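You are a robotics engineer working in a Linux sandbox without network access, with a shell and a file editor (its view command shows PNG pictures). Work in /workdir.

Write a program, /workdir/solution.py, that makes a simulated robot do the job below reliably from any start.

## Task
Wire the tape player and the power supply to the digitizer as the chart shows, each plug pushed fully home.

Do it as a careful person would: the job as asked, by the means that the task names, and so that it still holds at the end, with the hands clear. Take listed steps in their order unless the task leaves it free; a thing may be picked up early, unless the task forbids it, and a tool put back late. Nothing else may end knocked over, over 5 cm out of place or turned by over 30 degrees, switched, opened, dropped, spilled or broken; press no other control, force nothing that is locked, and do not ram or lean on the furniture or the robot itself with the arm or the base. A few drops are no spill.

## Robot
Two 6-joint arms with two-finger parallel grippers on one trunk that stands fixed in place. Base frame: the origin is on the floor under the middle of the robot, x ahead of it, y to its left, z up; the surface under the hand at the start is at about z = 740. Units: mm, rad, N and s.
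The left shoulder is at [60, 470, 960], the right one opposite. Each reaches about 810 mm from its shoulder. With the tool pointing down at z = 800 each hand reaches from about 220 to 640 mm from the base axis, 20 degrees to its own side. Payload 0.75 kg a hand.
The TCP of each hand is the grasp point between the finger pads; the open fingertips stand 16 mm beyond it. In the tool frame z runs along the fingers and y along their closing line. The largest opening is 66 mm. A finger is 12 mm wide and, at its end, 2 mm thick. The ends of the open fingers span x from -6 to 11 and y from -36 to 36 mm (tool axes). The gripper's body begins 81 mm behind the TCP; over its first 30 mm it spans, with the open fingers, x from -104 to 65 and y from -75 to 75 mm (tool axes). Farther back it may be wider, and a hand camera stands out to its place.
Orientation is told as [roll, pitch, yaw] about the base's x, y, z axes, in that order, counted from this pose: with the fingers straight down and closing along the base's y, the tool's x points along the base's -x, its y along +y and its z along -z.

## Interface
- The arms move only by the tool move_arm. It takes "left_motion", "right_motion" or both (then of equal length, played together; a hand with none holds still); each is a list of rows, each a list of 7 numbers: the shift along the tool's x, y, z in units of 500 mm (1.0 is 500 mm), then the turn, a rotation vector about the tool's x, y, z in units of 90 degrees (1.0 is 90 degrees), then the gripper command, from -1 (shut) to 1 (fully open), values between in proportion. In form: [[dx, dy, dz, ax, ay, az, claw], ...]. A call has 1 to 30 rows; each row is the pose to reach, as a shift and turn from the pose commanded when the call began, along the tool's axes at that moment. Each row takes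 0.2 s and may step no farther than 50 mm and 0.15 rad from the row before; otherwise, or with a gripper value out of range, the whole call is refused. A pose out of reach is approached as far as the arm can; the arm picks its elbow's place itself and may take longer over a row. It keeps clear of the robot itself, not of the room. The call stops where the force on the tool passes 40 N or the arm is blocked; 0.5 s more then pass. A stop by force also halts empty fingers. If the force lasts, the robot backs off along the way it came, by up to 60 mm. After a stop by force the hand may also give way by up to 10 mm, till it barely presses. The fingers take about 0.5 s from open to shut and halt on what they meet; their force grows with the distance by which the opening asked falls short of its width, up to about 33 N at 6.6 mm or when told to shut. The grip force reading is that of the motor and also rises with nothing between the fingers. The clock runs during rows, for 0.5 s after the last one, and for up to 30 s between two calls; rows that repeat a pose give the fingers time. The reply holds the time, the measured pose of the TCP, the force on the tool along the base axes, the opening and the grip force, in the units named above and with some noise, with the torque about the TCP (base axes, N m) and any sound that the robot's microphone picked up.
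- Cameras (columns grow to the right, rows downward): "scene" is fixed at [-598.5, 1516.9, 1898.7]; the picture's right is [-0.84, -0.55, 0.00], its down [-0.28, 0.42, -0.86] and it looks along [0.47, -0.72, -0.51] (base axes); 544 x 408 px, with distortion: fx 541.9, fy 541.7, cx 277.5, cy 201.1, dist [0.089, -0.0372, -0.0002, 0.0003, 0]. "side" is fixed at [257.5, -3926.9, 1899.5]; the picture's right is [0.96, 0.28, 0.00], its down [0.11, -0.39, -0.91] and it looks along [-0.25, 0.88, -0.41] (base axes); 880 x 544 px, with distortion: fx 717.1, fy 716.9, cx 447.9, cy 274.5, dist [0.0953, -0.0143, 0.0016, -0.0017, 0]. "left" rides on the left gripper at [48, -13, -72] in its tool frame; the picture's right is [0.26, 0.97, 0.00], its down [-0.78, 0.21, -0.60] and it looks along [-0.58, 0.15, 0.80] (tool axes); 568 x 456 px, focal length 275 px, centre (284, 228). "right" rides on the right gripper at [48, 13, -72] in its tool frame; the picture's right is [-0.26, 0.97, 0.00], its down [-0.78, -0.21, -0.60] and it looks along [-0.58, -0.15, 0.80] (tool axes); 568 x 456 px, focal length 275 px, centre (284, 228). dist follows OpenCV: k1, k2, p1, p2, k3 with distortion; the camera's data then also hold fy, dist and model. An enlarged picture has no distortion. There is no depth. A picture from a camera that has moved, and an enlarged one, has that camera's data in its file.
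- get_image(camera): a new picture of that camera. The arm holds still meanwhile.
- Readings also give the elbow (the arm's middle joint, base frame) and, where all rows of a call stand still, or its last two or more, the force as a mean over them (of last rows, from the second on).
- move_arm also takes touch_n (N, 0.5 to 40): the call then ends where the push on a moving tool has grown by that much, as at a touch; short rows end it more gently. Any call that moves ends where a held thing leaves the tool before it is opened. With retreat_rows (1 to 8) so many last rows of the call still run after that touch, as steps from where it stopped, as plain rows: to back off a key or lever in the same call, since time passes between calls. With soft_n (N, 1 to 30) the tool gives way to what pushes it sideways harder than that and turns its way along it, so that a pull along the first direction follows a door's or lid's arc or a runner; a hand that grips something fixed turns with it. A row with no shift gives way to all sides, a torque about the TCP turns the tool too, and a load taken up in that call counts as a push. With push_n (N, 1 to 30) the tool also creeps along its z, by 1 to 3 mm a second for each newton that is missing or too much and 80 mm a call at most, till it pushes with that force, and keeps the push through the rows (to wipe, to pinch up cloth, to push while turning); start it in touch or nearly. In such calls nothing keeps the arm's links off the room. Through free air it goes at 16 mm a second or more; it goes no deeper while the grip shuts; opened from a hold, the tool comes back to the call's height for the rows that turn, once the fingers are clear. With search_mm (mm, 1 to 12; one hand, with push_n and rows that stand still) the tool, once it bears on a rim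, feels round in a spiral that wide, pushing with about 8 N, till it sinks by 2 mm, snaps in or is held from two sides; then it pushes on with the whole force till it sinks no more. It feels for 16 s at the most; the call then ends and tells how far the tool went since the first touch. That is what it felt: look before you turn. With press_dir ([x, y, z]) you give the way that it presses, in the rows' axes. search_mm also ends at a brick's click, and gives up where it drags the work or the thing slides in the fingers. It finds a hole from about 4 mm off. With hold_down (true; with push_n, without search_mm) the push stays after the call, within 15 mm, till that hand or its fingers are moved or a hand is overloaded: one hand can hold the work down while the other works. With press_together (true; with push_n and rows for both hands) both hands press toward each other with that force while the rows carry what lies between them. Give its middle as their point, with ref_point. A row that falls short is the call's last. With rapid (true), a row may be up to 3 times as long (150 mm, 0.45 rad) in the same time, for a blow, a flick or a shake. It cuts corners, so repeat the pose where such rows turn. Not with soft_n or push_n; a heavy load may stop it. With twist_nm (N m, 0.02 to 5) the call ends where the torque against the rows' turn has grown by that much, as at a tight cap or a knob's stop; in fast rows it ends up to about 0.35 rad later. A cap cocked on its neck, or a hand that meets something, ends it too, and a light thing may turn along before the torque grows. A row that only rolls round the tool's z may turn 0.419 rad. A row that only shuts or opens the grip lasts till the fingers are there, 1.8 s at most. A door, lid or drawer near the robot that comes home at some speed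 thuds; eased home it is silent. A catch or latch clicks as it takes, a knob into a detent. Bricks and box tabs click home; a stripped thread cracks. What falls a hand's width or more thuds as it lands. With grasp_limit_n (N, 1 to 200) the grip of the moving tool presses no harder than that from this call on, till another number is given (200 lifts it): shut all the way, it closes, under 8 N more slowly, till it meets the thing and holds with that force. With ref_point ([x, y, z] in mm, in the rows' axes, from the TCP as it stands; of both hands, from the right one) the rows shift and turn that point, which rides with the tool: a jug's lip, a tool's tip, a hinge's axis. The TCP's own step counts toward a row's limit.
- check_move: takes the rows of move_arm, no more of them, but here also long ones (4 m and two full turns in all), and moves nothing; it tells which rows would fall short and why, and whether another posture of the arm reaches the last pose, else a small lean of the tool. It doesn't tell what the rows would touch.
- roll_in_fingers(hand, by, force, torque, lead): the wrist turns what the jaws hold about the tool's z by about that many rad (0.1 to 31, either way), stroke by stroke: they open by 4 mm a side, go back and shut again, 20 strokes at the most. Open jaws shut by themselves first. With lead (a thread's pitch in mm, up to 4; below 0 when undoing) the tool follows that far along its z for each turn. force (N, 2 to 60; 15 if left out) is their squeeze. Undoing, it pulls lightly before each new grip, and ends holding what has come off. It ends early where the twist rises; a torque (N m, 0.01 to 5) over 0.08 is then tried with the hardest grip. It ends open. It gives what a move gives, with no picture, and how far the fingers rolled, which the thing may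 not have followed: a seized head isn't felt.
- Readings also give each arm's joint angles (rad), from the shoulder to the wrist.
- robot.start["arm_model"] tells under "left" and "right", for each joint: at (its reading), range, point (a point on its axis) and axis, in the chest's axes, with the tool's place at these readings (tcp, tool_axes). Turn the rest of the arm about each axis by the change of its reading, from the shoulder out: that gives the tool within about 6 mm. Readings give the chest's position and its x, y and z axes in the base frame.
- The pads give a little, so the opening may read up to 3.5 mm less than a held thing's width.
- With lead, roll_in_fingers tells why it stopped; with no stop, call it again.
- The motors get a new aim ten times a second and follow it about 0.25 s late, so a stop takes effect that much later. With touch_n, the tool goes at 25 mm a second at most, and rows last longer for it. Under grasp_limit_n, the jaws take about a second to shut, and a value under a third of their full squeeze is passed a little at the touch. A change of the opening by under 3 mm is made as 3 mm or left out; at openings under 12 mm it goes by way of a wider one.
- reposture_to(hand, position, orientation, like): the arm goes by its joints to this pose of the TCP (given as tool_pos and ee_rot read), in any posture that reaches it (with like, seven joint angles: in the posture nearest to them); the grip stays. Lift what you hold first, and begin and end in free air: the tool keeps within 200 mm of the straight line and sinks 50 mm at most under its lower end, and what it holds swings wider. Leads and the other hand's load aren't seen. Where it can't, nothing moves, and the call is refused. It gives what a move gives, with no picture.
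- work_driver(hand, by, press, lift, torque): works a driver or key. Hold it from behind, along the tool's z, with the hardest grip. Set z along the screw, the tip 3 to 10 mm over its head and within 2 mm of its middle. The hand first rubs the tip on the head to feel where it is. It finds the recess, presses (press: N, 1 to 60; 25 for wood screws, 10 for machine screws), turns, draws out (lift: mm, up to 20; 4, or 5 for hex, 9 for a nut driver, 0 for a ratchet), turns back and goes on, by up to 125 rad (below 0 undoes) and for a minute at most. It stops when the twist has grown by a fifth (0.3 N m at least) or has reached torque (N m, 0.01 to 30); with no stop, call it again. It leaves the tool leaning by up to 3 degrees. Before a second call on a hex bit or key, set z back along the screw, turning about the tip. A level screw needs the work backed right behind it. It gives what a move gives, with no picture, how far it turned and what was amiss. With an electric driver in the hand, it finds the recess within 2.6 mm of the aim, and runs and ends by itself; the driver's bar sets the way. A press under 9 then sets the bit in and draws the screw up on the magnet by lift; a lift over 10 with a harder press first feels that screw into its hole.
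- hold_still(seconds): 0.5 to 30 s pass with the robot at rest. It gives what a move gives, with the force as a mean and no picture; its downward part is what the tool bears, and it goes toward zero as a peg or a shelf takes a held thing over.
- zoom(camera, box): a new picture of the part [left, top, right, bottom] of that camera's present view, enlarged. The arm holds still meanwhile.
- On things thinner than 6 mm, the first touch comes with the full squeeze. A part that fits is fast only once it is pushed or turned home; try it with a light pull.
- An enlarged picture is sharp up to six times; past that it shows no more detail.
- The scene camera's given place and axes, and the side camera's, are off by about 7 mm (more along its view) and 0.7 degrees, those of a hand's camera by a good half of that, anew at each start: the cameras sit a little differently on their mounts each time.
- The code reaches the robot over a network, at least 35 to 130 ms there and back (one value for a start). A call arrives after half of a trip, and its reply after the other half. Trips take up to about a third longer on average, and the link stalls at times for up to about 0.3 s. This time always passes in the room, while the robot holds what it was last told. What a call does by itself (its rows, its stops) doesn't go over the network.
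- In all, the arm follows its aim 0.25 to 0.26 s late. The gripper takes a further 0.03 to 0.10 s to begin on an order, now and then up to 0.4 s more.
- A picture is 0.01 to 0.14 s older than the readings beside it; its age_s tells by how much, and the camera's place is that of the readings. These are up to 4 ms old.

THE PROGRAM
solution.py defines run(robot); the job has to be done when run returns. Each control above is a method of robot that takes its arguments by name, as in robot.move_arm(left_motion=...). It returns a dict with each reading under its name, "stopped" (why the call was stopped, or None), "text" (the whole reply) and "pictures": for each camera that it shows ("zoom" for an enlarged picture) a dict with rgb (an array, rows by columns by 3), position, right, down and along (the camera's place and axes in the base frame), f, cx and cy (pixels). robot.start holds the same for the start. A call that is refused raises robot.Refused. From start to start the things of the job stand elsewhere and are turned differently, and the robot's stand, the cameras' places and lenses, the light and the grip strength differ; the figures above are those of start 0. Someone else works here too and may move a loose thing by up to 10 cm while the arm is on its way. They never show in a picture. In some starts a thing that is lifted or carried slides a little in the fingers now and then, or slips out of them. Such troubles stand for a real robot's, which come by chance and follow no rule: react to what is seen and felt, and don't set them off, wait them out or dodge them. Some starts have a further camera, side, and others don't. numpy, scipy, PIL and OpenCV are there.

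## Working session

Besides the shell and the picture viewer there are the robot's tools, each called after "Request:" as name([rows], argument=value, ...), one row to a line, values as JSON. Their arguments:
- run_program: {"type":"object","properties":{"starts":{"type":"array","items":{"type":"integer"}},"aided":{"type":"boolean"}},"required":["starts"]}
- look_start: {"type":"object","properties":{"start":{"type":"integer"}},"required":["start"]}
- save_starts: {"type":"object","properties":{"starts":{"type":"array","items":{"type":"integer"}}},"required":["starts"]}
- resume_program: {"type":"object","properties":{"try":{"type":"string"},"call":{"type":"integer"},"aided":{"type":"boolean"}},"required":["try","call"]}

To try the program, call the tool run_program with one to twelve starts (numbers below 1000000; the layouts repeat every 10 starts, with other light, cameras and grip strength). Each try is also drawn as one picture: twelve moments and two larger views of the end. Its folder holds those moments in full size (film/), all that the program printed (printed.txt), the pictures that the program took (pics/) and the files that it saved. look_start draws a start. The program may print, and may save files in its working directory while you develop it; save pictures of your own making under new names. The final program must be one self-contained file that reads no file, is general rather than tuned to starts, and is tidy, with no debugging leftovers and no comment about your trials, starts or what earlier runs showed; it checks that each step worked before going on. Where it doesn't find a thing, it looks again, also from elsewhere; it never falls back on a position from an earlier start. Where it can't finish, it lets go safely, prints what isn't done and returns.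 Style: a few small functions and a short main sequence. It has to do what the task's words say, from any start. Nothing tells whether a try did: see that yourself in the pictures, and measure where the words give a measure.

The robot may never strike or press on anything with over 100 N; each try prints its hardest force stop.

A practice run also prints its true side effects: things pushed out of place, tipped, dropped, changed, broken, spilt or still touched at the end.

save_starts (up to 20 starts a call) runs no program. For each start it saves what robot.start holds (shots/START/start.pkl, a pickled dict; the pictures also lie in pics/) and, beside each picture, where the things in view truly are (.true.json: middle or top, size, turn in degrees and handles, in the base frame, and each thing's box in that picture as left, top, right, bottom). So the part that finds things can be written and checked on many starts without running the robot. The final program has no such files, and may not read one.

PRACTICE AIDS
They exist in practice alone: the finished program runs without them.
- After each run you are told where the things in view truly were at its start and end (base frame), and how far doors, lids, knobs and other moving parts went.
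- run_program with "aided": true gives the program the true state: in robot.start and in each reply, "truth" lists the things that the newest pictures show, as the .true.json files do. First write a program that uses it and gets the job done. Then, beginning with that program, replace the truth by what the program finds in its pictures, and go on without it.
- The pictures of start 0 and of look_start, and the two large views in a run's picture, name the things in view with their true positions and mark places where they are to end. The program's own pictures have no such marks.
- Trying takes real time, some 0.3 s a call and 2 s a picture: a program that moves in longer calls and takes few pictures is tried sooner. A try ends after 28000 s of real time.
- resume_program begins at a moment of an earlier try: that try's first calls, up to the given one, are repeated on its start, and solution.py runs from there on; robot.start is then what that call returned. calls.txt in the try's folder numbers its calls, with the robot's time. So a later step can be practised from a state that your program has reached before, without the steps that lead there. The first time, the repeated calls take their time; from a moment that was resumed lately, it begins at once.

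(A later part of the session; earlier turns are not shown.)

```bash
cd /workdir && cat src/g_survey.py src/h_plan.py; cat dev/build.sh dev/resume.py dev/ins.py dev/trace.py dev/nn.py; cat tmp/e4.py
```

```text
# ---------------------------------------------------------------- finding the plugs

def nearness(points, others, width):
    """From 1 down to 0 as points and others lie farther apart on the table."""
    offsets = np.reshape(points, (-1, 1, 3)) - np.reshape(others, (1, -1, 3))
    return np.exp(-(offsets[..., :2] ** 2).sum(axis=2) / width ** 2)


def wonder_about(cell, places, width):
    """Mark the table round these places as worth a look."""
    outside = cell.gaps(cell.places + 40 * UP) > 10
    cell.interest = np.maximum(cell.interest, nearness(cell.places, places, width).max(axis=1) * outside)


def wonder_about_all(cell):
    ends = [carry(box.frame, np.array([-130, y, 0])) for box, y in ((cell.player, 200), (cell.supply, 0))]
    wonder_about(cell, np.linspace(*ends, 20), 160)


def forget(cell, plugs):
    for plug in plugs:
        cell.plugs.remove(plug)
        wonder_about(cell, plug.middle(), 90)


def observe(cell, view):
    """Bring what is known of the loose plugs and the cables up to date with a view."""
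    plan = Plan(view, cell.table, cell.boxes)
    cell.interest[plan.sees(cell.places, 22)] *= .1
    seen = plan.sees(cell.places, 8)
    cell.clutter[seen] = plan.at(plan.clutter > .7, cell.places[:, None] + patch(*[range(-9, 10, 3)] * 2))[seen]
    for colour in plan.colours:
        known, wanted = cell.loose(colour), len(cell.open_boxes(colour))
        found = plan.plugs(colour, known)[:wanted]
        if found: note("saw", colour, [(p.middle()[:2].round(), round(heading(p.frame[:3, 0]) / DEG), "crowded" * int(p.crowded) + "covered" * int(p.covered)) for p in found])
        cell.plugs = [plug for plug in cell.plugs if plug not in known
                      or all(np.linalg.norm(plug.middle() - new.middle()) > 30 for new in found)]
        forget(cell, [plug for plug in cell.loose(colour) if plan.sees(plug.middle()[None], 28)[0]])
        forget(cell, cell.loose(colour)[::-1][wanted - len(found):])
        cell.plugs += found
        unseen = [frame for frame in cell.cables.get(colour, []) if not plan.sees(frame[None, :3, 3], 12)[0]]
        cell.cables[colour] = unseen + plan.cables(colour, found)


def look_over(cell, point):
    yaw = heading(cell.digitizer.frame[:3, 0]) + cell.rng.uniform(-20, 20) * DEG
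    with contextlib.suppress(OutOfReach):
        arm = cell.face(point, 270, yaw, -8 * DEG)
        for part in LOWER_HALVES:
            observe(cell, arm.look(part))


def survey(cell):
    """Look at the table where it is most worth it, till every loose plug is known or all has been seen."""
    while len(cell.plugs) < len(cell.open_jacks()):
        worth = nearness(cell.places[::3], cell.places, 80) @ cell.interest ** 2
        if worth.max() < 2:
            return
        point = cell.places[::3][worth.argmax()]
        cell.interest *= 1 - .3 * nearness(cell.places, point, 120)[:, 0]
        look_over(cell, point)


def look_closely(cell, arm, frame):
    """Look at the place of a grip just before taking it."""
    point = carry(frame, MIDDLE)
    observe(cell, cell.face(point, 205, heading(frame[:3, 0]), 8 * DEG, [arm]).look_at(point, 2))


def gap_at(cell, box, colour):
    """How far the plug in a jack stands out from home, as seen from above; None if there is none."""
    for turn in (0, 30, -30):
        point = box.jack(colour)[:3, 3]
        view = cell.face(point, 200, heading(box.frame[:3, 0]) + turn * DEG, 12 * DEG).look_at(point, 2)
        clear = view.clear
        jack = box.fit_jack(view.hide(box.plug_bodies()), colour, box.jack(colour), spread((3, 3, 1), (.3, .3, 1.5)))
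        if jack.quality < .7:
            note("gap: box unclear", jack.count, jack.quality, fit=jack)
            locate(cell, box)
            continue
        guesses = [jack.pose(), jack.pose() @ pose((-5, 0, 0), (0, -4 * DEG, 0))]
        fits = [Plug(colour, None, pin_shows=False).fit_in(view, guess, spread((2, .4, .4), (1, 2, 2)), clear) for guess in guesses]
        fit = max(fits, key=lambda fit: fit.quality)
        note("gap", box.name, colour, jack.count, jack.quality, fit.count, fit.quality, twist(inv(jack.pose()) @ fit.pose()) / spread(1, 1), fit=fit)
        if fit.quality > .5:
            return -(inv(jack.pose()) @ fit.pose())[0, 3]
    return None


# ---------------------------------------------------------------- choosing the grips

PITCHES = np.array([24, 33, 42, 16, 50]) * DEG
PICK_ROLLS = np.array([0, 10, -10, 20, -20]) * DEG
PICK_SKEWS = np.array([0, 20, -20, 35, -35]) * DEG
PINCH_SKEWS = np.array([0, 25, -25, 45, -45]) * DEG
JACK_ROLLS = np.array([0] + [sign * roll for roll in (10, 20, 30, 38, 44, 49, 54) for sign in (1, -1)]) * DEG
PICK_OPENING, RELEASE_OPENING = 24., 20.
GRIPPED = np.array([-17., 0, 0])
EASY, PULL, HAND_OVER = 8., 10., 12.
SHORTEST_CABLE, LONGEST_TRAIL = 300., 220.

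Way = collections.namedtuple("Way", "cost q opening held roll")


def rolled(frame, roll):
    return frame @ pose(turn=(roll, 0, 0))


def hold(pitch, roll=0., spare=1.):
    """A plug's frame in the tool's, when gripped with the fingertips that much over the table."""
    z = 16 * np.cos(pitch) + 8.3 * np.sin(pitch) + (8.5 * np.sin(abs(roll)) + spare - PLUG_RADIUS) / np.cos(roll)
    return inv(hand(GRIPPED + (3.2 / np.cos(pitch) - z * np.tan(pitch), 0, z), 0, pitch))


def cheapest(options):
    """The option whose first item is least, or None if that is infinite."""
    best = min(options, key=lambda option: option[0], default=(np.inf,))
    return best if best[0] < np.inf else None


def best_way(cell, arm, options):
    """The best of these options, each a cost of its own, the plug's frame, its roll, its hold and the opening."""
    ways = []
    for cost, frame, roll, held, opening in options:
        if all(way.cost > cost for way in ways):
            q = arm.solve(rolled(frame, roll) @ inv(held))
            ways.append(Way(cost + cell.strain(arm, q, opening), q, opening, held, roll))
    return cheapest(ways)


def way_to_grip(cell, arm, place, pitch, spare, rolls, skews):
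    """The best way to grip what lies along the x axis of a frame, at its origin. A skew grip turns it."""
    return best_way(cell, arm, [(6 * (abs(roll) + abs(skew)), place @ pose(turn=UP * skew) @ pose(-GRIPPED), roll,
                                 hold(pitch, roll, spare), PICK_OPENING + 22 * abs(np.tan(skew)))
                                for skew in skews for roll in rolls])


def way_to_pick(cell, arm, plug, pitch, skews=PICK_SKEWS):
    """The best way to grip a lying plug; the fingertips stay over the cables beside it."""
    spare, rolls = (4., [0]) if plug.crowded else (1., PICK_ROLLS)
    return way_to_grip(cell, arm, plug.frame @ pose(GRIPPED), pitch, spare, rolls, skews)


def way_to_insert(cell, arm, box, colour, held):
    """The best way to bring a held plug home in a jack."""
    return best_way(cell, arm, [(2 * abs(roll), box.jack(colour), roll, held, RELEASE_OPENING) for roll in JACK_ROLLS])


def ways_to_insert(cell, box, colour):
    ways = {(arm, pitch): way_to_insert(cell, arm, box, colour, hold(pitch)) for arm in cell.arms for pitch in PITCHES}
    return {grip: way for grip, way in ways.items() if way}


def jacks_due(cell):
    """The ways into each open jack, but for those whose plug would stand in the way of another."""
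    ways = {jack: ways_to_insert(cell, *jack) for jack in cell.open_jacks()}

    def hinders(box, colour):
        others = [ways[box, other] for other in box.jacks if other != colour and ways.get((box, other))]
        box.filled.add(colour)
        rooms = [max(cell.room(arm, way.q, way.opening) for (arm, _), way in other.items()) for other in others]
        box.filled.remove(colour)
        return min(rooms, default=np.inf) < 2
    return {jack: way for jack, way in ways.items() if not hinders(*jack)} or ways


def swing(arm, a, b):
    """How far the hand turns about the vertical between two postures."""
    return abs((b - a)[[0, 5]] @ arm.axes[[0, 5], 2])


def crosses(cell, plug, box):
    """Whether the lead would cross itself with this plug in this box."""
    jacks = [other.jack(plug.colour)[:3, 3] for other in (box, *cell.open_boxes(plug.colour))]
    return any((plug.middle() - end.middle()) @ (jacks[0] - jack) < 0 for end in cell.loose(plug.colour) for jack in jacks)


def jobs(cell, plug, due, skews=PICK_SKEWS):
    """Each way to grip a plug: cost, arm, pitch, and the box that it can then go to, if any."""
    boxes = [box for box in cell.open_boxes(plug.colour) if (box, plug.colour) in due]
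    for arm, pitch in itertools.product(cell.arms, PITCHES):
        pick = way_to_pick(cell, arm, plug, pitch, skews)
        if not pick:
            continue
        cost = .6 * pick.cost + 3 * abs(pitch - PITCHES[0]) + 2 * plug.crowded
        yield cost + HAND_OVER, arm, pitch, None
        for box in boxes:
            way = due[box, plug.colour].get((arm, pitch))
            if way and swing(arm, pick.q, way.q) < 220 * DEG:
                extra = way.cost - min(other.cost for other in due[box, plug.colour].values())
                yield cost + extra + swing(arm, pick.q, way.q) / 2 + 8 * crosses(cell, plug, box), arm, pitch, box


def suits(cell, colour, place, yaw, due):
    """Whether a plug that lay like this could go straight to its jack."""
    plug = Plug(colour, level(place, yaw) @ pose(-MIDDLE))
    return any(cost < EASY for cost, *_ in jobs(cell, plug, due, [0]))


def awkwardness(cell, colour, points):
    """How badly these places suit a loose plug: it should lie free, well on the table and near its jack."""
    fronts = [carry(box.jack(colour), np.array([-150, 0, 0])) for box in cell.open_boxes(colour)]
    out = np.min([box.distance(points) for box in cell.boxes], axis=0)
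    return (3 * nearness(points, cell.places, 30) @ cell.clutter - 3 * nearness(points, fronts, 250).max(axis=1)
            + 5 * (1 - ramp(cell.gaps(points + 40 * UP), 30, 100)) + 20 * ramp(out, 170, 220))


def on_leash(cell, colour, points, start, spare):
    """Which points a part of a lead, with that much cable beyond it, can go to with no pull on a seated plug."""
    free = np.ones(len(points), bool)
    for box in (box for box in cell.boxes if colour in box.filled):
        spans = np.linalg.norm(np.vstack([points, start]) - carry(box.jack(colour), np.array([-60, 0, -30])), axis=1)
        free = spans[:-1] < max(spans[-1] - 10, SHORTEST_CABLE - 60 - spare)
    return free


def open_points(cell):
    points = cell.places * (1, 1, 0) + (cell.table + PLUG_RADIUS) * UP
    return points[(cell.gaps(points + 40 * UP) > 50) & (np.min([box.distance(points) for box in cell.boxes], axis=0) < 230)]


def ways_to_lay(cell, arm, colour, held):
    """Place, heading and posture of ways to lay the held plug down, the best first."""
    now, points = arm.tool() @ held, open_points(cell)
    points = points[on_leash(cell, colour, points, now[:3, 3], 0)]
    costs = awkwardness(cell, colour, points) + np.linalg.norm(points - now[:3, 3], axis=1) / 400
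    for place, turn in itertools.product(points[np.argsort(costs)[:240:3]], (0, 45, -45, 90, -90)):
        yaw = heading(now[:3, 0]) + turn * DEG
        q = arm.solve(level(place + 2 * UP, yaw) @ pose(-MIDDLE) @ inv(held))
        if cell.strain(arm, q, PICK_OPENING) < 2 and swing(arm, q, arm.joints()) < 180 * DEG:
            yield place, yaw, q


def shifts_to_pull(cell, end, start):
    """Cost and shift of the best pulls from a point of a lead that draw its end into the open."""
    trail, goals = np.linalg.norm(start - end.middle()), open_points(cell)
    spans = np.linalg.norm(goals - end.middle(), axis=1)
    goals = goals[on_leash(cell, end.colour, goals, start, trail) & (spans > trail + 50) & (spans < trail + 170)]
    ways = unit(goals - end.middle())
    costs = awkwardness(cell, end.colour, goals - trail * ways) + np.linalg.norm(goals - start, axis=1) / 100
    costs += 3 * np.maximum(ways @ end.frame[:3, 0] + .3, 0)
    return [(costs[k], goals[k] - start) for k in np.argsort(costs)[:30:3]]


def ways_to_pull(cell, end, frames):
    """Cost, arm, grip, shift and frame of pulls on those of these parts of a lead that lie nearest to its end."""
    for frame in sorted(frames, key=lambda frame: np.linalg.norm(frame[:3, 3] - end.middle())):
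        start = frame[:3, 3]
        if np.linalg.norm(start - end.middle()) > LONGEST_TRAIL:
            return
        extra = np.linalg.norm(start - end.middle()) / 40 + 4 * nearness(start, cell.tried_pulls, 15).sum()
        for arm in cell.arms:
            grips = [way_to_grip(cell, arm, frame @ pose(turn=UP * turn), pitch, -.5, [0], PINCH_SKEWS)
                     for turn in (0, np.pi) for pitch in np.array([10, 25, 40]) * DEG]
            grip = cheapest(filter(None, grips))
            for cost, shift in shifts_to_pull(cell, end, start) if grip else ():
                way = [arm.solve(pose(shift * part + 15 * UP) @ arm.tool_at(grip.q), grip.q) for part in (.3, .6, 1)]
                if all(cell.strain(arm, q, PICK_OPENING) < 6 for q in way):
                    yield cost + extra + grip.cost / 2, arm, grip, shift, frame
                    break
#!/bin/bash
# build.sh [experiment file]  -> solution.py with development hooks
cd /workdir; cat src/*.py $1 dev/hook.py > solution.py; python3 -m py_compile solution.py && wc -l solution.py; date
"resume.py RUN i exp.py : solution.py that restores the state at call i (a picture) and runs experiment(cell, arm, held)"
import sys,pickle,base64,glob,zlib,os
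D,i,exp=f'/workdir/runs/{sys.argv[1]}',int(sys.argv[2]),sys.argv[3]
log=pickle.load(open(D+'/log.pkl','rb')); fits=[f for f in pickle.load(open(D+'/fits.pkl','rb')) if f[0]==i]
start={k:v for k,v in log[0][2].items() if k not in('truth','text')}
start['pictures']={n:{k:v for k,v in p.items() if k!='rgb'} for n,p in start['pictures'].items()}
last={k:v for k,v in [e[2] for e in log[:i+1] if 'left_tool_pos' in e[2]][-1].items() if k not in('truth','pictures')}
rows={s:[e[1][s+'_motion'][-1][6] for e in log[:i+1] if s+'_motion' in e[1]] for s in('left','right')}
st=dict(log[i][3],start=start,last=last,side=log[i][1].get('camera'),rel=fits[0][1] if fits else None,open=[(r[-1]+1)*33 if r else 66 for r in rows.values()])
blob=base64.b64encode(zlib.compress(pickle.dumps(st))).decode()
open('/workdir/tmp/exp_build.py','w').write(open(exp).read()+f'''

def run(robot):
    import pickle, base64, zlib
    st = pickle.loads(zlib.decompress(base64.b64decode("{blob}")))
    robot.start = st["start"]; _LOG[0] = ("start", {{}}, st["start"])
    cell = Cell(robot)
    for k, (a, (o, m, aim), w) in enumerate(zip(cell.arms, st["arms"], st["open"])):
        a.offset, a.mount, a.stand, a.aim, a.reply, a.opening = o, m, st["stand"], aim, st["last"], round(w)
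        if "sag" in st: a.sag = st["sag"][k]
    for b, f, fl in zip(cell.boxes, st["boxes"], st["filled"]): b.frame, b.filled = f, set(fl)
    cell.table = st["table"]
    for c, f, cr in st["plugs"]: cell.plugs.append(Plug(c, f)); cell.plugs[-1].crowded, cell.plugs[-1].covered = cr
    arm = cell.arms[st["side"] == "right"]
    experiment(cell, arm, None if st["rel"] is None else arm.mount @ st["rel"])
''')
os.system('/workdir/dev/build.sh /workdir/tmp/exp_build.py')
"ins.py RUNDIRS : one line per insertion"
import sys,re,collections
num=lambda s:[float(x) for x in re.findall(r'-?\d+\.?\d*(?:e-?\d+)?',s)]
R=[]
for d in sys.argv[1:]:
    cur=None
    for l in open(d+'/notes.txt'):
        m=re.match(r'\[(\d+)\] (\S+)(.*)',l)
        if not m: continue
        i,k,r=int(m[1]),m[2],m[3]
        if k=='JOB':
            w=r.split(']')[-1].split(); cur=dict(d=d[-6:],i=i,col=r.split()[0],arm=w[0],pitch=w[1],box=w[2],push=[],snap=False,rims=0,tips=0,slid=0,roll=None); R.append(cur)
        elif cur is None: continue
        elif k=='PULL': cur=None
        elif k=='roll': cur['roll']=num(r)[0]
        elif k=='push': cur['push'].append(num(r))
        elif k=='heard' and 'snap' in r: cur['snap']=True
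        elif k=='tip':
            v=num(r)
            if cur['push']: cur['slid']+=v[5]
            elif -.8<v[0]<2: cur['rims']+=1
T=collections.defaultdict(list)
for c in R:
    if c['roll'] is None: continue
    T[c['box'],c['col']].append(('%d'%c['push'][-1][0] if c['snap'] and c['push'] else 'snap' if c['snap'] else 'RIM' if not c['push'] else 'SLID' if c['slid']>2 else 'JAM')+"'"*c['rims'])
for k in sorted(T): print(k,' '.join(T[k]))
"trace.py RUN from to box colour : hand position in the jack frame, command lead and force"
exec(open('/workdir/dev/off.py').read())
np.set_printoptions(precision=1,suppress=True,linewidth=200)
D,a,b,bx,col=sys.argv[1:6]; log=pickle.load(open(D+'/log.pkl','rb')); J=None
for i in range(int(a),int(b)):
    if log[i][0]!='zoom' or log[i-1][0]!='move_arm': continue
    cell,v=at(D,i,log); arm=v.arm; box=cell.boxes[int(bx)]
    if J is None: J=box.jack(col)
    q=arm.joints(); T=arm.tool(); lead=(arm.aim+arm.offset-q)*1000; mid,band=arm.friction(q)
    tr=[t for t in log[i-1][2].get('truth',[]) if t['name']==col+' plug']; t=min(tr,key=lambda t:np.linalg.norm(t['centre']-T[:3,3])) if tr else None
    print(i,'tcp',carry(inv(J),T[:3,3]),'cmd',carry(inv(J),arm.tool_at(arm.aim+arm.offset-mid)[:3,3]),'lead-mid',lead-mid*1000,'F',arm.read('force')@J[:3,:3],t and (t['centre'],t['tilt']))
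print('band',band*1000,'dq/dx',np.linalg.solve(arm.chain(q)[2],np.r_[J[:3,0]@T[:3,:3],0,0,0])*1000,'q',q)
Jt=arm.chain(q)[2]; R=J[:3,:3].T@T[:3,:3]; C=R@Jt[:3]@np.diag(1/STIFFNESS)@Jt[:3].T@R.T; print('K',np.linalg.inv(C).round(2).tolist())
"compact notes: nn.py RUNDIR [from [to]]"
import sys,re
L=open(sys.argv[1]+'/notes.txt').read().split('\n'); a=int(sys.argv[2]) if len(sys.argv)>2 else 0; b=int(sys.argv[3]) if len(sys.argv)>3 else 1e9
out=[];cur=''
for l in L:
    m=re.match(r'\[(\d+)\] (\S+)(.*)',l)
    if not m: out.append(cur); cur=l[:150]; continue
    i,k,r=int(m[1]),m[2],m[3]
    if not a<=i<=b or k in('saw','STEP'): continue
    num=lambda s:[float(x) for x in re.findall(r'-?\d+\.?\d*(?:e-?\d+)?',s)]
    if k=='tip':
        v=num(r); cur+=f' {v[0]:.1f}'+(f'({v[1]:.0f},{v[2]:.0f})' if max(abs(v[1]),abs(v[2]))>1.3 and v[0]>-6 else '')+(f'<{v[5]:.0f}>' if abs(v[5])>1.6 else '')
    elif k=='push': v=num(r); cur+=f' p{v[0]:.0f}'+(f'd{v[1]:.0f}' if v[1]>7 else '')+f':{v[2]:.1f}'+(f'({v[3]:.0f},{v[4]:.0f})' if max(abs(v[3]),abs(v[4]))>2 else '')
    elif k=='heard': cur+=r.upper()
    elif k=='roll': cur+=f' roll{num(r)[0]:.0f}'
    elif k=='find':
        v=num(r); cur+=' find'+(f'({v[0]:.0f},{v[1]},{v[2]},d={v[3]:.0f},{v[4]:.0f})' if v[1]<.7 or max(abs(v[3]),abs(v[4]))>3 else '')
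    elif k=='gap': v=num(r); cur+=f' gap[{r.split()[0][:3]} {re.search("red|white|yellow|black",r)[0][0]}]{-v[4]:.1f}'+(f'q{v[3]}' if v[3]<.7 else '')
    elif k in('JOB','PULL','calibration','TRIAL'): out.append(cur); cur=f'[{i}] {k} '+re.sub(r'(\d)\.\d*',r'\1',r.replace('746.7','')).strip()
    else: cur+=f' |[{i}] {k}{r[:70]}|'
out.append(cur); print('\n'.join(o for o in out if o))

def true_tilt(arm, plug):
    tr = [t for t in arm.reply.get("truth", []) if t["name"] == plug.colour + " plug"]
    return 90 - min(tr, key=lambda t: np.linalg.norm(t["centre"] - arm.tool()[:3, 3]))["tilt"] if tr else None


def experiment(cell, arm, held):
    box, plug, roll = cell.boxes[BOX], Plug(COLOUR, None), ROLL * DEG
    for k in range(COUNT):
        held = look_in_hand(arm, plug, held)
        box.shoved = 0
        note("TRIAL", k)
        ins = Insertion(arm, plug, held, box, roll)
        ok = ins.enter() and ins.go_home()
        ins.look(True); note("result", ok, box.shoved, true_tilt(arm, plug))
        x = ins.jack[:3, 0]
        for force in (4, 8, 11, 14, 17, 20):
            arm.press(ins.tool_for(ins.tip()[0] - .7), -x, -force * x)
            if ins.tip()[0] < plug.pin - 6: break
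        arm.glide(ins.tool_for(ins.tip()[0] - 3), stride=4); arm.glide(ins.tool_for(-18), stride=4)
        held = ins.held
        box.find_in(arm.look_at(box.jack(plug.colour)[:3, 3], 1.2).hide([carry(arm.tool() @ held, plug.hull())]))
```

```bash
cd /workdir && cat dev/hook.py dev/off.py; sed -n '/def insert/,$p' tmp/src_014/i_act.py | head -5; grep -n "def move" -A32 tmp/src_014/a_base.py; sed -n '/plugging in/,/^def approach/p' tmp/src_014/i_act.py
```

```text
# ======== development hooks
import pickle as _pickle, traceback as _tb, zlib as _zlib, time as _time
np.set_printoptions(precision=1, suppress=True, linewidth=220, legacy="1.25")
_LOG, _FITS, _NOTES, _CELLS = [], [], [], []


def note(*a, fit=None, quiet=False):
    def f(x):
        if isinstance(x, (float, np.floating)): return round(float(x), 2)
        if isinstance(x, (list, tuple)): return type(x)(f(y) for y in x)
        return x
    if fit is not None and fit.count: _FITS.append((len(_LOG) - 1, fit.relative, fit.points, fit.good))
    if not quiet: _NOTES.append(" ".join([f"[{len(_LOG) - 1}]"] + [" ".join(str(f(x)).replace("array", "").split()) for x in a]))


class _Spy:
    def __init__(self, robot):
        self._r, self.start, self.Refused = robot, robot.start, robot.Refused
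        _LOG.append(("start", {}, robot.start))

    def __getattr__(self, name):
        def call(**k):
            o = getattr(self._r, name)(**k)
            c = _CELLS[-1] if _CELLS else None
            kept = dict(o, pictures={n: dict(p, rgb=cv2.imencode(".jpg", p["rgb"][..., ::-1], [cv2.IMWRITE_JPEG_QUALITY, 97, cv2.IMWRITE_JPEG_SAMPLING_FACTOR, cv2.IMWRITE_JPEG_SAMPLING_FACTOR_444])[1]) for n, p in (o.get("pictures") or {}).items()})
            _LOG.append((name, k, kept, c and dict(arms=[(a.offset.copy(), a.mount.copy(), a.aim.copy()) for a in c.arms], sag=[a.sag.copy() for a in c.arms], table=c.table, stand=c.arms[0].stand.copy(), boxes=[None if b.frame is None else b.frame.copy() for b in c.boxes], filled=[set(b.filled) for b in c.boxes], plugs=[(p.colour, p.frame, (p.crowded, p.covered)) for p in c.plugs])))
            if o.get("stopped"): note("!!", name, o.get("stopped"))
            if o.get("heard"): note("heard", o.get("heard"))
            return o
        return call


_cell_init = Cell.__init__
def _init(self, robot):
    _cell_init(self, robot); _CELLS.append(self)
Cell.__init__ = _init
_run = run


def run(robot):
    try:
        _run(_Spy(robot))
    except Exception:
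        _NOTES.append(_tb.format_exc()); raise
    finally:
        _pickle.dump(_LOG, open("log.pkl", "wb")); _pickle.dump(_FITS, open("fits.pkl", "wb"))
        open("notes.txt", "w").write("\n".join(_NOTES) + f"\ncpu {_time.process_time():.0f} s, {sum(e[0] in ('zoom', 'get_image') for e in _LOG)} pictures\n")
"offline helpers: load the program and logged views"
import glob,pickle,sys,types,os,time
sys.path.insert(0,'/workdir/dev')
exec('\n'.join(open(f).read() for f in sorted(glob.glob('/workdir/src/*.py'))))
from mont import mont
def note(*a,**k):
    if VERB: print(*a)
VERB=False
def pic(o):
    p=dict(list(o['pictures'].values())[0])
    if p['rgb'].ndim<3: p['rgb']=np.ascontiguousarray(cv2.imdecode(p['rgb'],1)[...,::-1])
    return p
np.set_printoptions(precision=2,suppress=True,linewidth=200)
def load(D):
    D=D if '/' in D else glob.glob(f'/workdir/runs/{D}_*')[0]
    log=pickle.load(open(D+'/log.pkl','rb')); rob=types.SimpleNamespace(start=log[0][2])
    arms=[Arm(rob,s) for s in ('left','right')]; V=[]
    for i,(n,k,o,*rest) in enumerate(log[1:]):
        if 'left_tool_pos' in o:
            for a in arms: a.reply=o
        if n in('get_image','zoom') and k['camera'] in ('left','right'):
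            a=arms[k['camera']=='right']; v=View(a,pic(o)); v.i=i+1; v.truth=o.get('truth'); v.zoom=n=='zoom'; v.tag=rest; V.append(v)
    return log,arms,V
def draw(v,fits=(),mask=True,s=2):
    im=cv2.resize(v.rgb,None,fx=s,fy=s,interpolation=cv2.INTER_CUBIC)
    if mask: cv2.drawContours(im,cv2.findContours(cv2.resize(v.clear,None,fx=s,fy=s),cv2.RETR_LIST,cv2.CHAIN_APPROX_NONE)[0],-1,(0,255,255),1)
    for f in fits:
        if not f.count: continue
        for p,g in zip(v.pixels(carry(f.relative,f.points)),f.good): cv2.circle(im,tuple(np.round((p+.5)*s*4-2).astype(int)),6,(0,255,0) if g else (255,0,255),-1,cv2.LINE_AA,2)
    return im
import json,re
def restore(log,arms,i=-1):
    st=log[i][3]; boxes=make_boxes()
    for a,(o,m,_) in zip(arms,st['arms']): a.offset,a.mount,a.stand=o,m,st.get('stand',np.eye(4))
    for b,f in zip(boxes,st['boxes']): b.frame=f
    return st['table'],boxes
def all_truth(log):
    T=[]
    for e in log:
        for t in e[2].get('truth') or []:
            if not any(u['name']==t['name'] and np.linalg.norm(np.subtract(u['centre'],t['centre']))<3 for u in T): T.append(t)
    return T

def at(D,i,log=None):
    "cell as it was at call i, and the view of that call"
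    log=log or pickle.load(open(D+'/log.pkl','rb')); cell=Cell(types.SimpleNamespace(start=log[0][2])); st=log[i][3]
    for a,(o,m,aim) in zip(cell.arms,st['arms']): a.offset,a.mount,a.stand,a.aim=o,m,st['stand'],aim; a.reply=[e[2] for e in log[:i+1] if 'left_tool_pos' in e[2]][-1]
    for b,f,fl in zip(cell.boxes,st['boxes'],st['filled']): b.frame,b.filled=f,set(fl)
    cell.table=st['table']
    for c,f,cr in st['plugs']: cell.plugs.append(Plug(c,f)); cell.plugs[-1].crowded,cell.plugs[-1].covered=cr if isinstance(cr,tuple) else (False,False)
    return cell,(View(cell.arms[log[i][1]['camera']=='right'],pic(log[i][2])) if log[i][0] in('zoom','get_image') else None)
def insert(cell, arm, plug, held, box):
    held, roll = approach(cell, arm, plug, held, box)
    note("roll", roll / DEG)
    before = rolled(box.jack(plug.colour), roll) @ pose((-plug.pin - 12, 0, 0)) @ inv(held)
    arm.glide(pose(25 * UP - 12 * box.frame[:3, 0]) @ before, stride=25)
56:def moved(T, step):
57-    """The pose after a shift and turn along its own axes."""
58-    return T @ pose(step[:3], step[3:])
59-
60-
61-def adjoint(T):
62-    """Maps small steps along the axes of T to the frame that T is given in."""
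63-    R = T[:3, :3]
64-    return np.block([[R, np.cross(T[:3, 3], R.T).T], [0 * R, R]])
65-
66-
67-def level(position, yaw):
68-    """An upright frame whose x axis has this heading."""
69-    return pose(position, UP * yaw)
70-
71-
72-def heading(v):
73-    return np.arctan2(v[1], v[0])
74-
75-
76-def wrap(angle):
77-    return (angle + np.pi) % (2 * np.pi) - np.pi
78-
79-
80-def unit(v):
81-    return v / np.maximum(np.linalg.norm(v, axis=-1, keepdims=True), 1e-9)
82-
83-
84-def hand(position, yaw, pitch=0., roll=0.):
85-    """A tool pose: fingers down, leaning by pitch toward the heading yaw."""
86-    return level(position, yaw) @ pose(turn=(roll, 0, 0)) @ pose(turn=(0, np.pi - pitch, 0))
87-
88-
--
216:    def move(self, postures, force=(0, 0, 0), **options):
217-        """Go through these joint angles, leading by what friction and a force on the tool take."""
218-        before, path = self.joints(), []
219-        for a, b in zip([before, *postures], postures):
220-            way = np.where(np.abs(b - a) > STILL, np.sign(b - a), 0)
221-            middle, band = self.friction(b)
222-            path += [a + middle + way * band, b + middle + way * band]
223-        T, _, J = self.chain(b)
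224-        path[-1] = path[-1] + (force @ T[:3, :3]) @ J[:3] / STIFFNESS
225-        arrived = self.follow(path, **options)
226-        if arrived and not np.any(force):
227-            self.sag = self.sag + .4 * np.abs(way) * np.clip(b - self.joints(), -.008, .008)
228-        return arrived
229-
230-    def glide(self, target, stride=15., **options):
231-        """Move the tool to a pose along a straight line."""
232-        start, postures = self.tool(), [self.joints()]
233-        step = twist(inv(start) @ target)
234-        for part in np.linspace(0, 1, int(np.linalg.norm(step[:3]) / 25) + 2)[1:]:
235-            postures.append(self.solve(moved(start, step * part), postures[-1]))
236-            if postures[-1] is None:
237-                raise OutOfReach(f"the {self.side} arm can't reach")
238-        return self.move(postures[1:], stride=stride, **options)
239-
240-    def settle(self, target, point, tolerance, tries=6):
241-        """Bring the tool to a pose, till this point of it is within the tolerance; gives what is left."""
242-        def miss():
243-            return np.linalg.norm((carry(self.tool(), point) - carry(target, point)) / tolerance)
244-        for _ in range(tries):
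245-            if miss() < 1:
246-                break
247-            self.glide(target, stride=10)
248-        return miss()
```

```bash
cd /workdir && python3 dev/nn.py runs/020_start9 0 330; ls runs/
```

```text
[58] calibration 46 2 6 742 find(140,0.87,0.55,d=-52,38)
[83] JOB white [ 386 -214 748] right 24 digitizer find roll0 -13.7 -2.8 0.4(2,0) -4.7 0.7(2,2) -5.4(1,2) -2.6 0.4(2,-2) -5.5 -2.7(2,-1) 0.3(2,-1) -4.6 -1.4(-1,2) -3.6 -3.8(-2,-0) 0.6 |[151] trouble in hand the white plug did not go into the digitizer| |[151] laying down [355.6 -88.7 748.9] 2.72| |[156] TROUBLE the white plug did not go into the digitizer|
[172] JOB white [357 276 748] left 24 tape player find roll10 -12.8 -3.3 3.7 p4:8.1 p4:8.4 p6:8.9 p8:9.7 p10:10.0 p12:10.6 p14:11.1 SNAP p16:14.9
[212] JOB white [ 353 -110 748] right 24 digitizer find roll0 -12.7 -3.7 3.3 p4:6.9 p4:8.9 p8:9.0 p10:8.8 p12:8.8 p14:8.9 p16:9.4 p18:9.4 p20:9.5 p22:10.0 8.7 |[242] trouble in hand the white plug did not go into the digitizer| |[242] laying down [355.6 29.6 748.9] 0.94| |[247] TROUBLE the white plug did not go into the digitizer|
[261] JOB white [354 24 748] right 24 digitizer |[271] descended 2.65 [0.3 2.1 1.6]| find roll10 -15.8 -1.7(0,2) -3.7 0.2(1,-0) -6.1 -3.1(0,2) -0.1(2,0) -5.2(1,1) -3.8(0,-2) -0.1(1,-2) -4.7 -0.7(5,-0) -4.2(2,2) -3.0 2.7 p4:6.4 p4:7.7 p6:8.8 p8:9.0 p10:9.2 p12:9.5 p14:9.4 p16:9.5
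cpu 139 s, 340 pictures
002_start0
003_start0
004_start0
005_start0
006_start0
007_start0
008_start0
008_start1
008_start2
008_start3
008_start4
008_start5
008_start6
008_start7
008_start8
008_start9
009_start0
009_start3
010_start17
010_start3
011_start0
012_start0
013_start0
013_start3
013_start9
014_start0
014_start1
014_start3
014_start7
014_start9
015_start1
016_start1
017_start1
018_start1
019_start1
020_start0
020_start1
020_start2
020_start3
020_start4
020_start5
020_start6
020_start7
020_start8
020_start9
```

```bash
cd /workdir && grep -H "JOB.*digitizer" runs/014_*/notes.txt runs/020_*/notes.txt | sed 's/runs\///; s/\/notes.txt//' | awk '{split($1,a,"["); n=a[2]+0; if (n<260) print}' | cut -c1-110; python3 dev/ins.py runs/020_*; sed -n '/^def look_at_tip/,/^def insert/p' tmp/src_014/i_act.py | head -5; grep -n "^def \|^class " tmp/src_014/i_act.py
```

```text
014_start0:[93] JOB red [ 368.1 -158.8 746.7] right 24.0 digitizer
014_start0:[140] JOB yellow [382.7 -67. 746.7] left 24.0 digitizer
014_start0:[142] JOB white [325.3 -93.9 746.7] right 24.0 digitizer
014_start0:[226] JOB black [421.5 50. 746.7] right 24.0 digitizer
014_start1:[73] JOB black [433.6 67.2 744.6] right 24.0 digitizer
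014_start1:[135] JOB white [ 435.5 -149.5 744.6] right 24.0 digitizer
014_start3:[189] JOB yellow [364.6 78.2 748.3] left 24.0 digitizer
014_start3:[249] JOB yellow [411.5 -13.8 752.4] left 24.0 digitizer
014_start7:[93] JOB red [ 475.7 -175.6 745. ] right 24.0 digitizer
014_start9:[83] JOB white [ 385.7 -215.3 748.7] right 24.0 digitizer
014_start9:[168] JOB red [ 293.3 -238.8 748.7] right 24.0 digitizer
014_start9:[256] JOB black [428.9 8.8 748.7] right 16.0 digitizer
020_start0:[88] JOB red [ 368.4 -159.9 746.9] right 24.0 digitizer
020_start0:[136] JOB yellow [382.8 -67. 746.9] left 24.0 digitizer
020_start0:[138] JOB white [326.2 -92.9 746.9] right 24.0 digitizer
020_start0:[220] JOB black [421.1 49. 746.9] right 16.0 digitizer
020_start1:[73] JOB black [433.4 67.1 744.7] right 24.0 digitizer
020_start1:[105] JOB white [ 434.6 -150.7 744.7] right 24.0 digitizer
020_start1:[219] JOB white [299.5 135. 744.7] right 24.0 digitizer
020_start2:[176] JOB yellow [ 256.1 -199.9 746.2] right 24.0 digitizer
020_start3:[144] JOB white [214.8 -17.3 748. ] left 33.0 digitizer
020_start3:[190] JOB white [393.2 -40.2 752.3] right 24.0 digitizer
020_start5:[167] JOB white [288.2 -28. 748. ] right 24.0 digitizer
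020_start6:[122] JOB red [ 478. -154.8 743.8] right 24.0 digitizer
020_start6:[180] JOB black [438.4 68.8 743.8] right 24.0 digitizer
020_start6:[213] JOB red [ 336.9 -152.8 743.8] right 24.0 digitizer
020_start7:[117] JOB red [ 475.6 -177.5 745. ] right 24.0 digitizer
020_start8:[91] JOB yellow [ 327.7 -322. 745.8] right 24.0 digitizer
020_start8:[258] JOB yellow [ 409.7 -131.8 745.8] right 24.0 digitizer
020_start9:[83] JOB white [ 386. -214.8 748.9] right 24.0 digitizer
020_start9:[212] JOB white [ 353.1 -110.6 748.9] right 24.0 digitizer
('digitizer', 'black') 18 14 SLID SLID SLID SLID' SLID SLID RIM RIM RIM RIM 14 20 20 14 SLID SLID SLID RIM RIM
('digitizer', 'red') 18 18 SLID 20 JAM'' 16 RIM RIM RIM RIM RIM 14'' JAM JAM SLID RIM RIM RIM RIM' RIM RIM JAM' 20 SLID 22 JAM
('digitizer', 'white') 18 JAM SLID JAM JAM SLID SLID SLID RIM RIM RIM RIM' SLID RIM RIM RIM RIM RIM' SLID' RIM RIM RIM RIM JAM 22 16 RIM RIM RIM RIM JAM'' JAM RIM RIM' RIM'''' RIM'''' RIM' RIM' RIM' RIM''''' RIM''''' SLID SLID RIM''''' RIM'''' RIM'' RIM''''' JAM JAM'''' JAM SLID SLID'''' RIM RIM''''
('digitizer', 'yellow') SLID''' SLID SLID RIM''''' SLID RIM RIM RIM RIM RIM RIM 16 SLID SLID SLID SLID SLID RIM' RIM''''' SLID SLID RIM RIM RIM RIM RIM RIM RIM JAM SLID SLID SLID SLID SLID''' SLID RIM RIM RIM RIM RIM''''' 14 RIM'
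('power', 'black') 16 JAM''' SLID 16 16 16 14 18' 14 SLID 18
('tape', 'red') 14 12 12 16 JAM'' JAM 18 JAM''' JAM' JAM'' JAM' JAM'' 12 14 14 10
('tape', 'white') 14 16 JAM 20 20 20 16 14 14 16
('tape', 'yellow') 14'' 20 JAM JAM 18 JAM' 16 16 14 18 14
11:def grasp(cell, arm, q):
26:def let_go(arm):
33:def measure(view, plug, held, play):
40:def look_in_hand(arm, plug, held):
48:def pick(cell, arm, plug, pitch):
66:def lay_down(cell, arm, colour, held, due):
79:def pull_clear(cell, colour, end, due):
103:def approach(cell, arm, plug, held, box):
121:def see_tip(arm, plug, held, box, guesses):
134:def push_home(arm, plug, held, box, roll, depth):
168:def insert(cell, arm, plug, held, box):
181:def push_again(cell, box, colour, gap):
195:def is_home(cell, box, colour):
206:def wire(cell, due, plug, arm, pitch, box):
```

```bash
cd /workdir && sed -n 118,180p tmp/src_014/i_act.py; python3 dev/nn.py runs/014_start3 185 300; python3 dev/nn.py runs/020_start8 85 160;  python3 dev/nn.py runs/020_start2 170 230
```

```text
    raise Lost(box)


def see_tip(arm, plug, held, box, guesses):
    """The plug's hold and the jack's frame from one close look, or None if either is unclear."""
    view = arm.look_at((arm.tool() @ held)[:3, 3], 1.9)
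    held = measure(view, plug, held, spread((.7, .3, .5), (.2, 1, .5)))
    if held is None:
        return None
    view.hide([carry(view.tool() @ held, plug.hull())] + box.plug_bodies())
    fits = [box.fit_jack(view, plug.colour, guess, spread((2, 1.5, .7), (.2, .2, 1.2))) for guess in guesses]
    fit = max(fits, key=lambda fit: fit.count * fit.quality)
    jack = guesses[0]; note("tip", carry(inv(fit.pose()) @ view.tool() @ held, np.array([plug.pin, 0, 0])), fit.count, fit.quality, (twist(inv(jack) @ fit.pose()) / spread(1, 1))[[0, 1, 2, 5]], "F", arm.read("force") @ jack[:3, 0], fit=fit)
    return (held, fit.pose()) if fit.quality > .5 else None


def push_home(arm, plug, held, box, roll, depth):
    """Line the held plug up by eye, then push a little harder each time till it is home. Gives its depth."""
    first = jack = box.jack(plug.colour)
    aims, forces, tip = itertools.cycle(AIMS), iter(FORCES), np.array([plug.pin, 0, 0])
    aim = next(aims)

    def tool_for(depth):
        return rolled(jack @ pose((depth - plug.pin, *aim)), roll) @ inv(held)
    for _ in range(40):
        carried = [level(carry(arm.tool() @ held, tip * (1 - x / plug.pin)), heading(jack[:3, 0])) for x in (depth, plug.pin)]
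        seen = see_tip(arm, plug, held, box, [jack] + carried * int(depth > ENTERED))
        if seen is None:
            break
        held, jack = seen
        box.place_by_jack(plug.colour, jack)
        depth, *offset = carry(inv(jack) @ arm.tool() @ held, tip)
        if depth > plug.pin - HOME_GAP or np.linalg.norm((jack - first)[:3, 3]) > MOST_SHOVE:
            break
        if depth > ENTERED:
            force = next(forces, None)
            if force is None:
                break
            note("push", force)
            arm.glide(pose(jack[:3, 0] * (plug.pin - depth)) @ arm.tool(), stride=4, force=jack[:3, 0] * (force + .01))
        elif depth > -1.3:
            aim = next(aims)
            arm.glide(tool_for(-6), stride=4)
        elif depth < -5.5 or np.linalg.norm(np.subtract(offset, aim)) > 1.2:
            arm.settle(tool_for(-3.3), carry(held, tip), .7, 5)
        else:
            arm.glide(tool_for(5), stride=4, force=jack[:3, 0] * 2)
    return depth


def insert(cell, arm, plug, held, box):
    held, roll = approach(cell, arm, plug, held, box)
    note("roll", roll / DEG)
    before = rolled(box.jack(plug.colour), roll) @ pose((-plug.pin - 12, 0, 0)) @ inv(held)
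    arm.glide(pose(25 * UP - 12 * box.frame[:3, 0]) @ before, stride=25)
    arm.glide(before)
    if push_home(arm, plug, held, box, roll, -12) < ENTERED:
        arm.glide(before)
        raise Trouble(f"the {plug.colour} plug did not enter the {box.name}")
    box.filled.add(plug.colour)
    let_go(arm)


[91] JOB yellow [ 327 -322 745] right 24 digitizer |[95] pick 32.01 0.0| find roll0 -13.0 -2.9 1.7 -7.5 -3.3(1,3) -3.1(-0,2) 0.9 -7.1 -2.5 0.9 -5.0(0,-2) -3.4(2,1) -0.4(4,1) -6.0 -3.0 1.6 |[154] trouble in hand the yellow plug did not go into the digitizer| |[154] laying down [ 394.4 -108.4 745.8] -50.98| |[159] TROUBLE the yellow plug did not go into the digitizer|
cpu 129 s, 348 pictures
[176] JOB yellow [ 256 -199 746] right 24 digitizer |[181] pick 24.0 -10.0| find roll0 -12.2 -2.9 4.1 p4:5.2 p6:8.0 p6:8.1 p8:9.5 p10:10.1 p12:10.7 p14:11.3 SNAP p16:16.2
[220] JOB white [616 216 746] left 33 tape player
cpu 144 s, 417 picturesTraceback (most recent call last):
  File "/workdir/dev/nn.py", line 13, in <module>
    elif k=='push': v=num(r); cur+=f' p{v[0]:.0f}'+(f'd{v[1]:.0f}' if v[1]>7 else '')+f':{v[2]:.1f}'+(f'({v[3]:.0f},{v[4]:.0f})' if max(abs(v[3]),abs(v[4]))>2 else '')
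                                                                      ~^^^
IndexError: list index out of range
```

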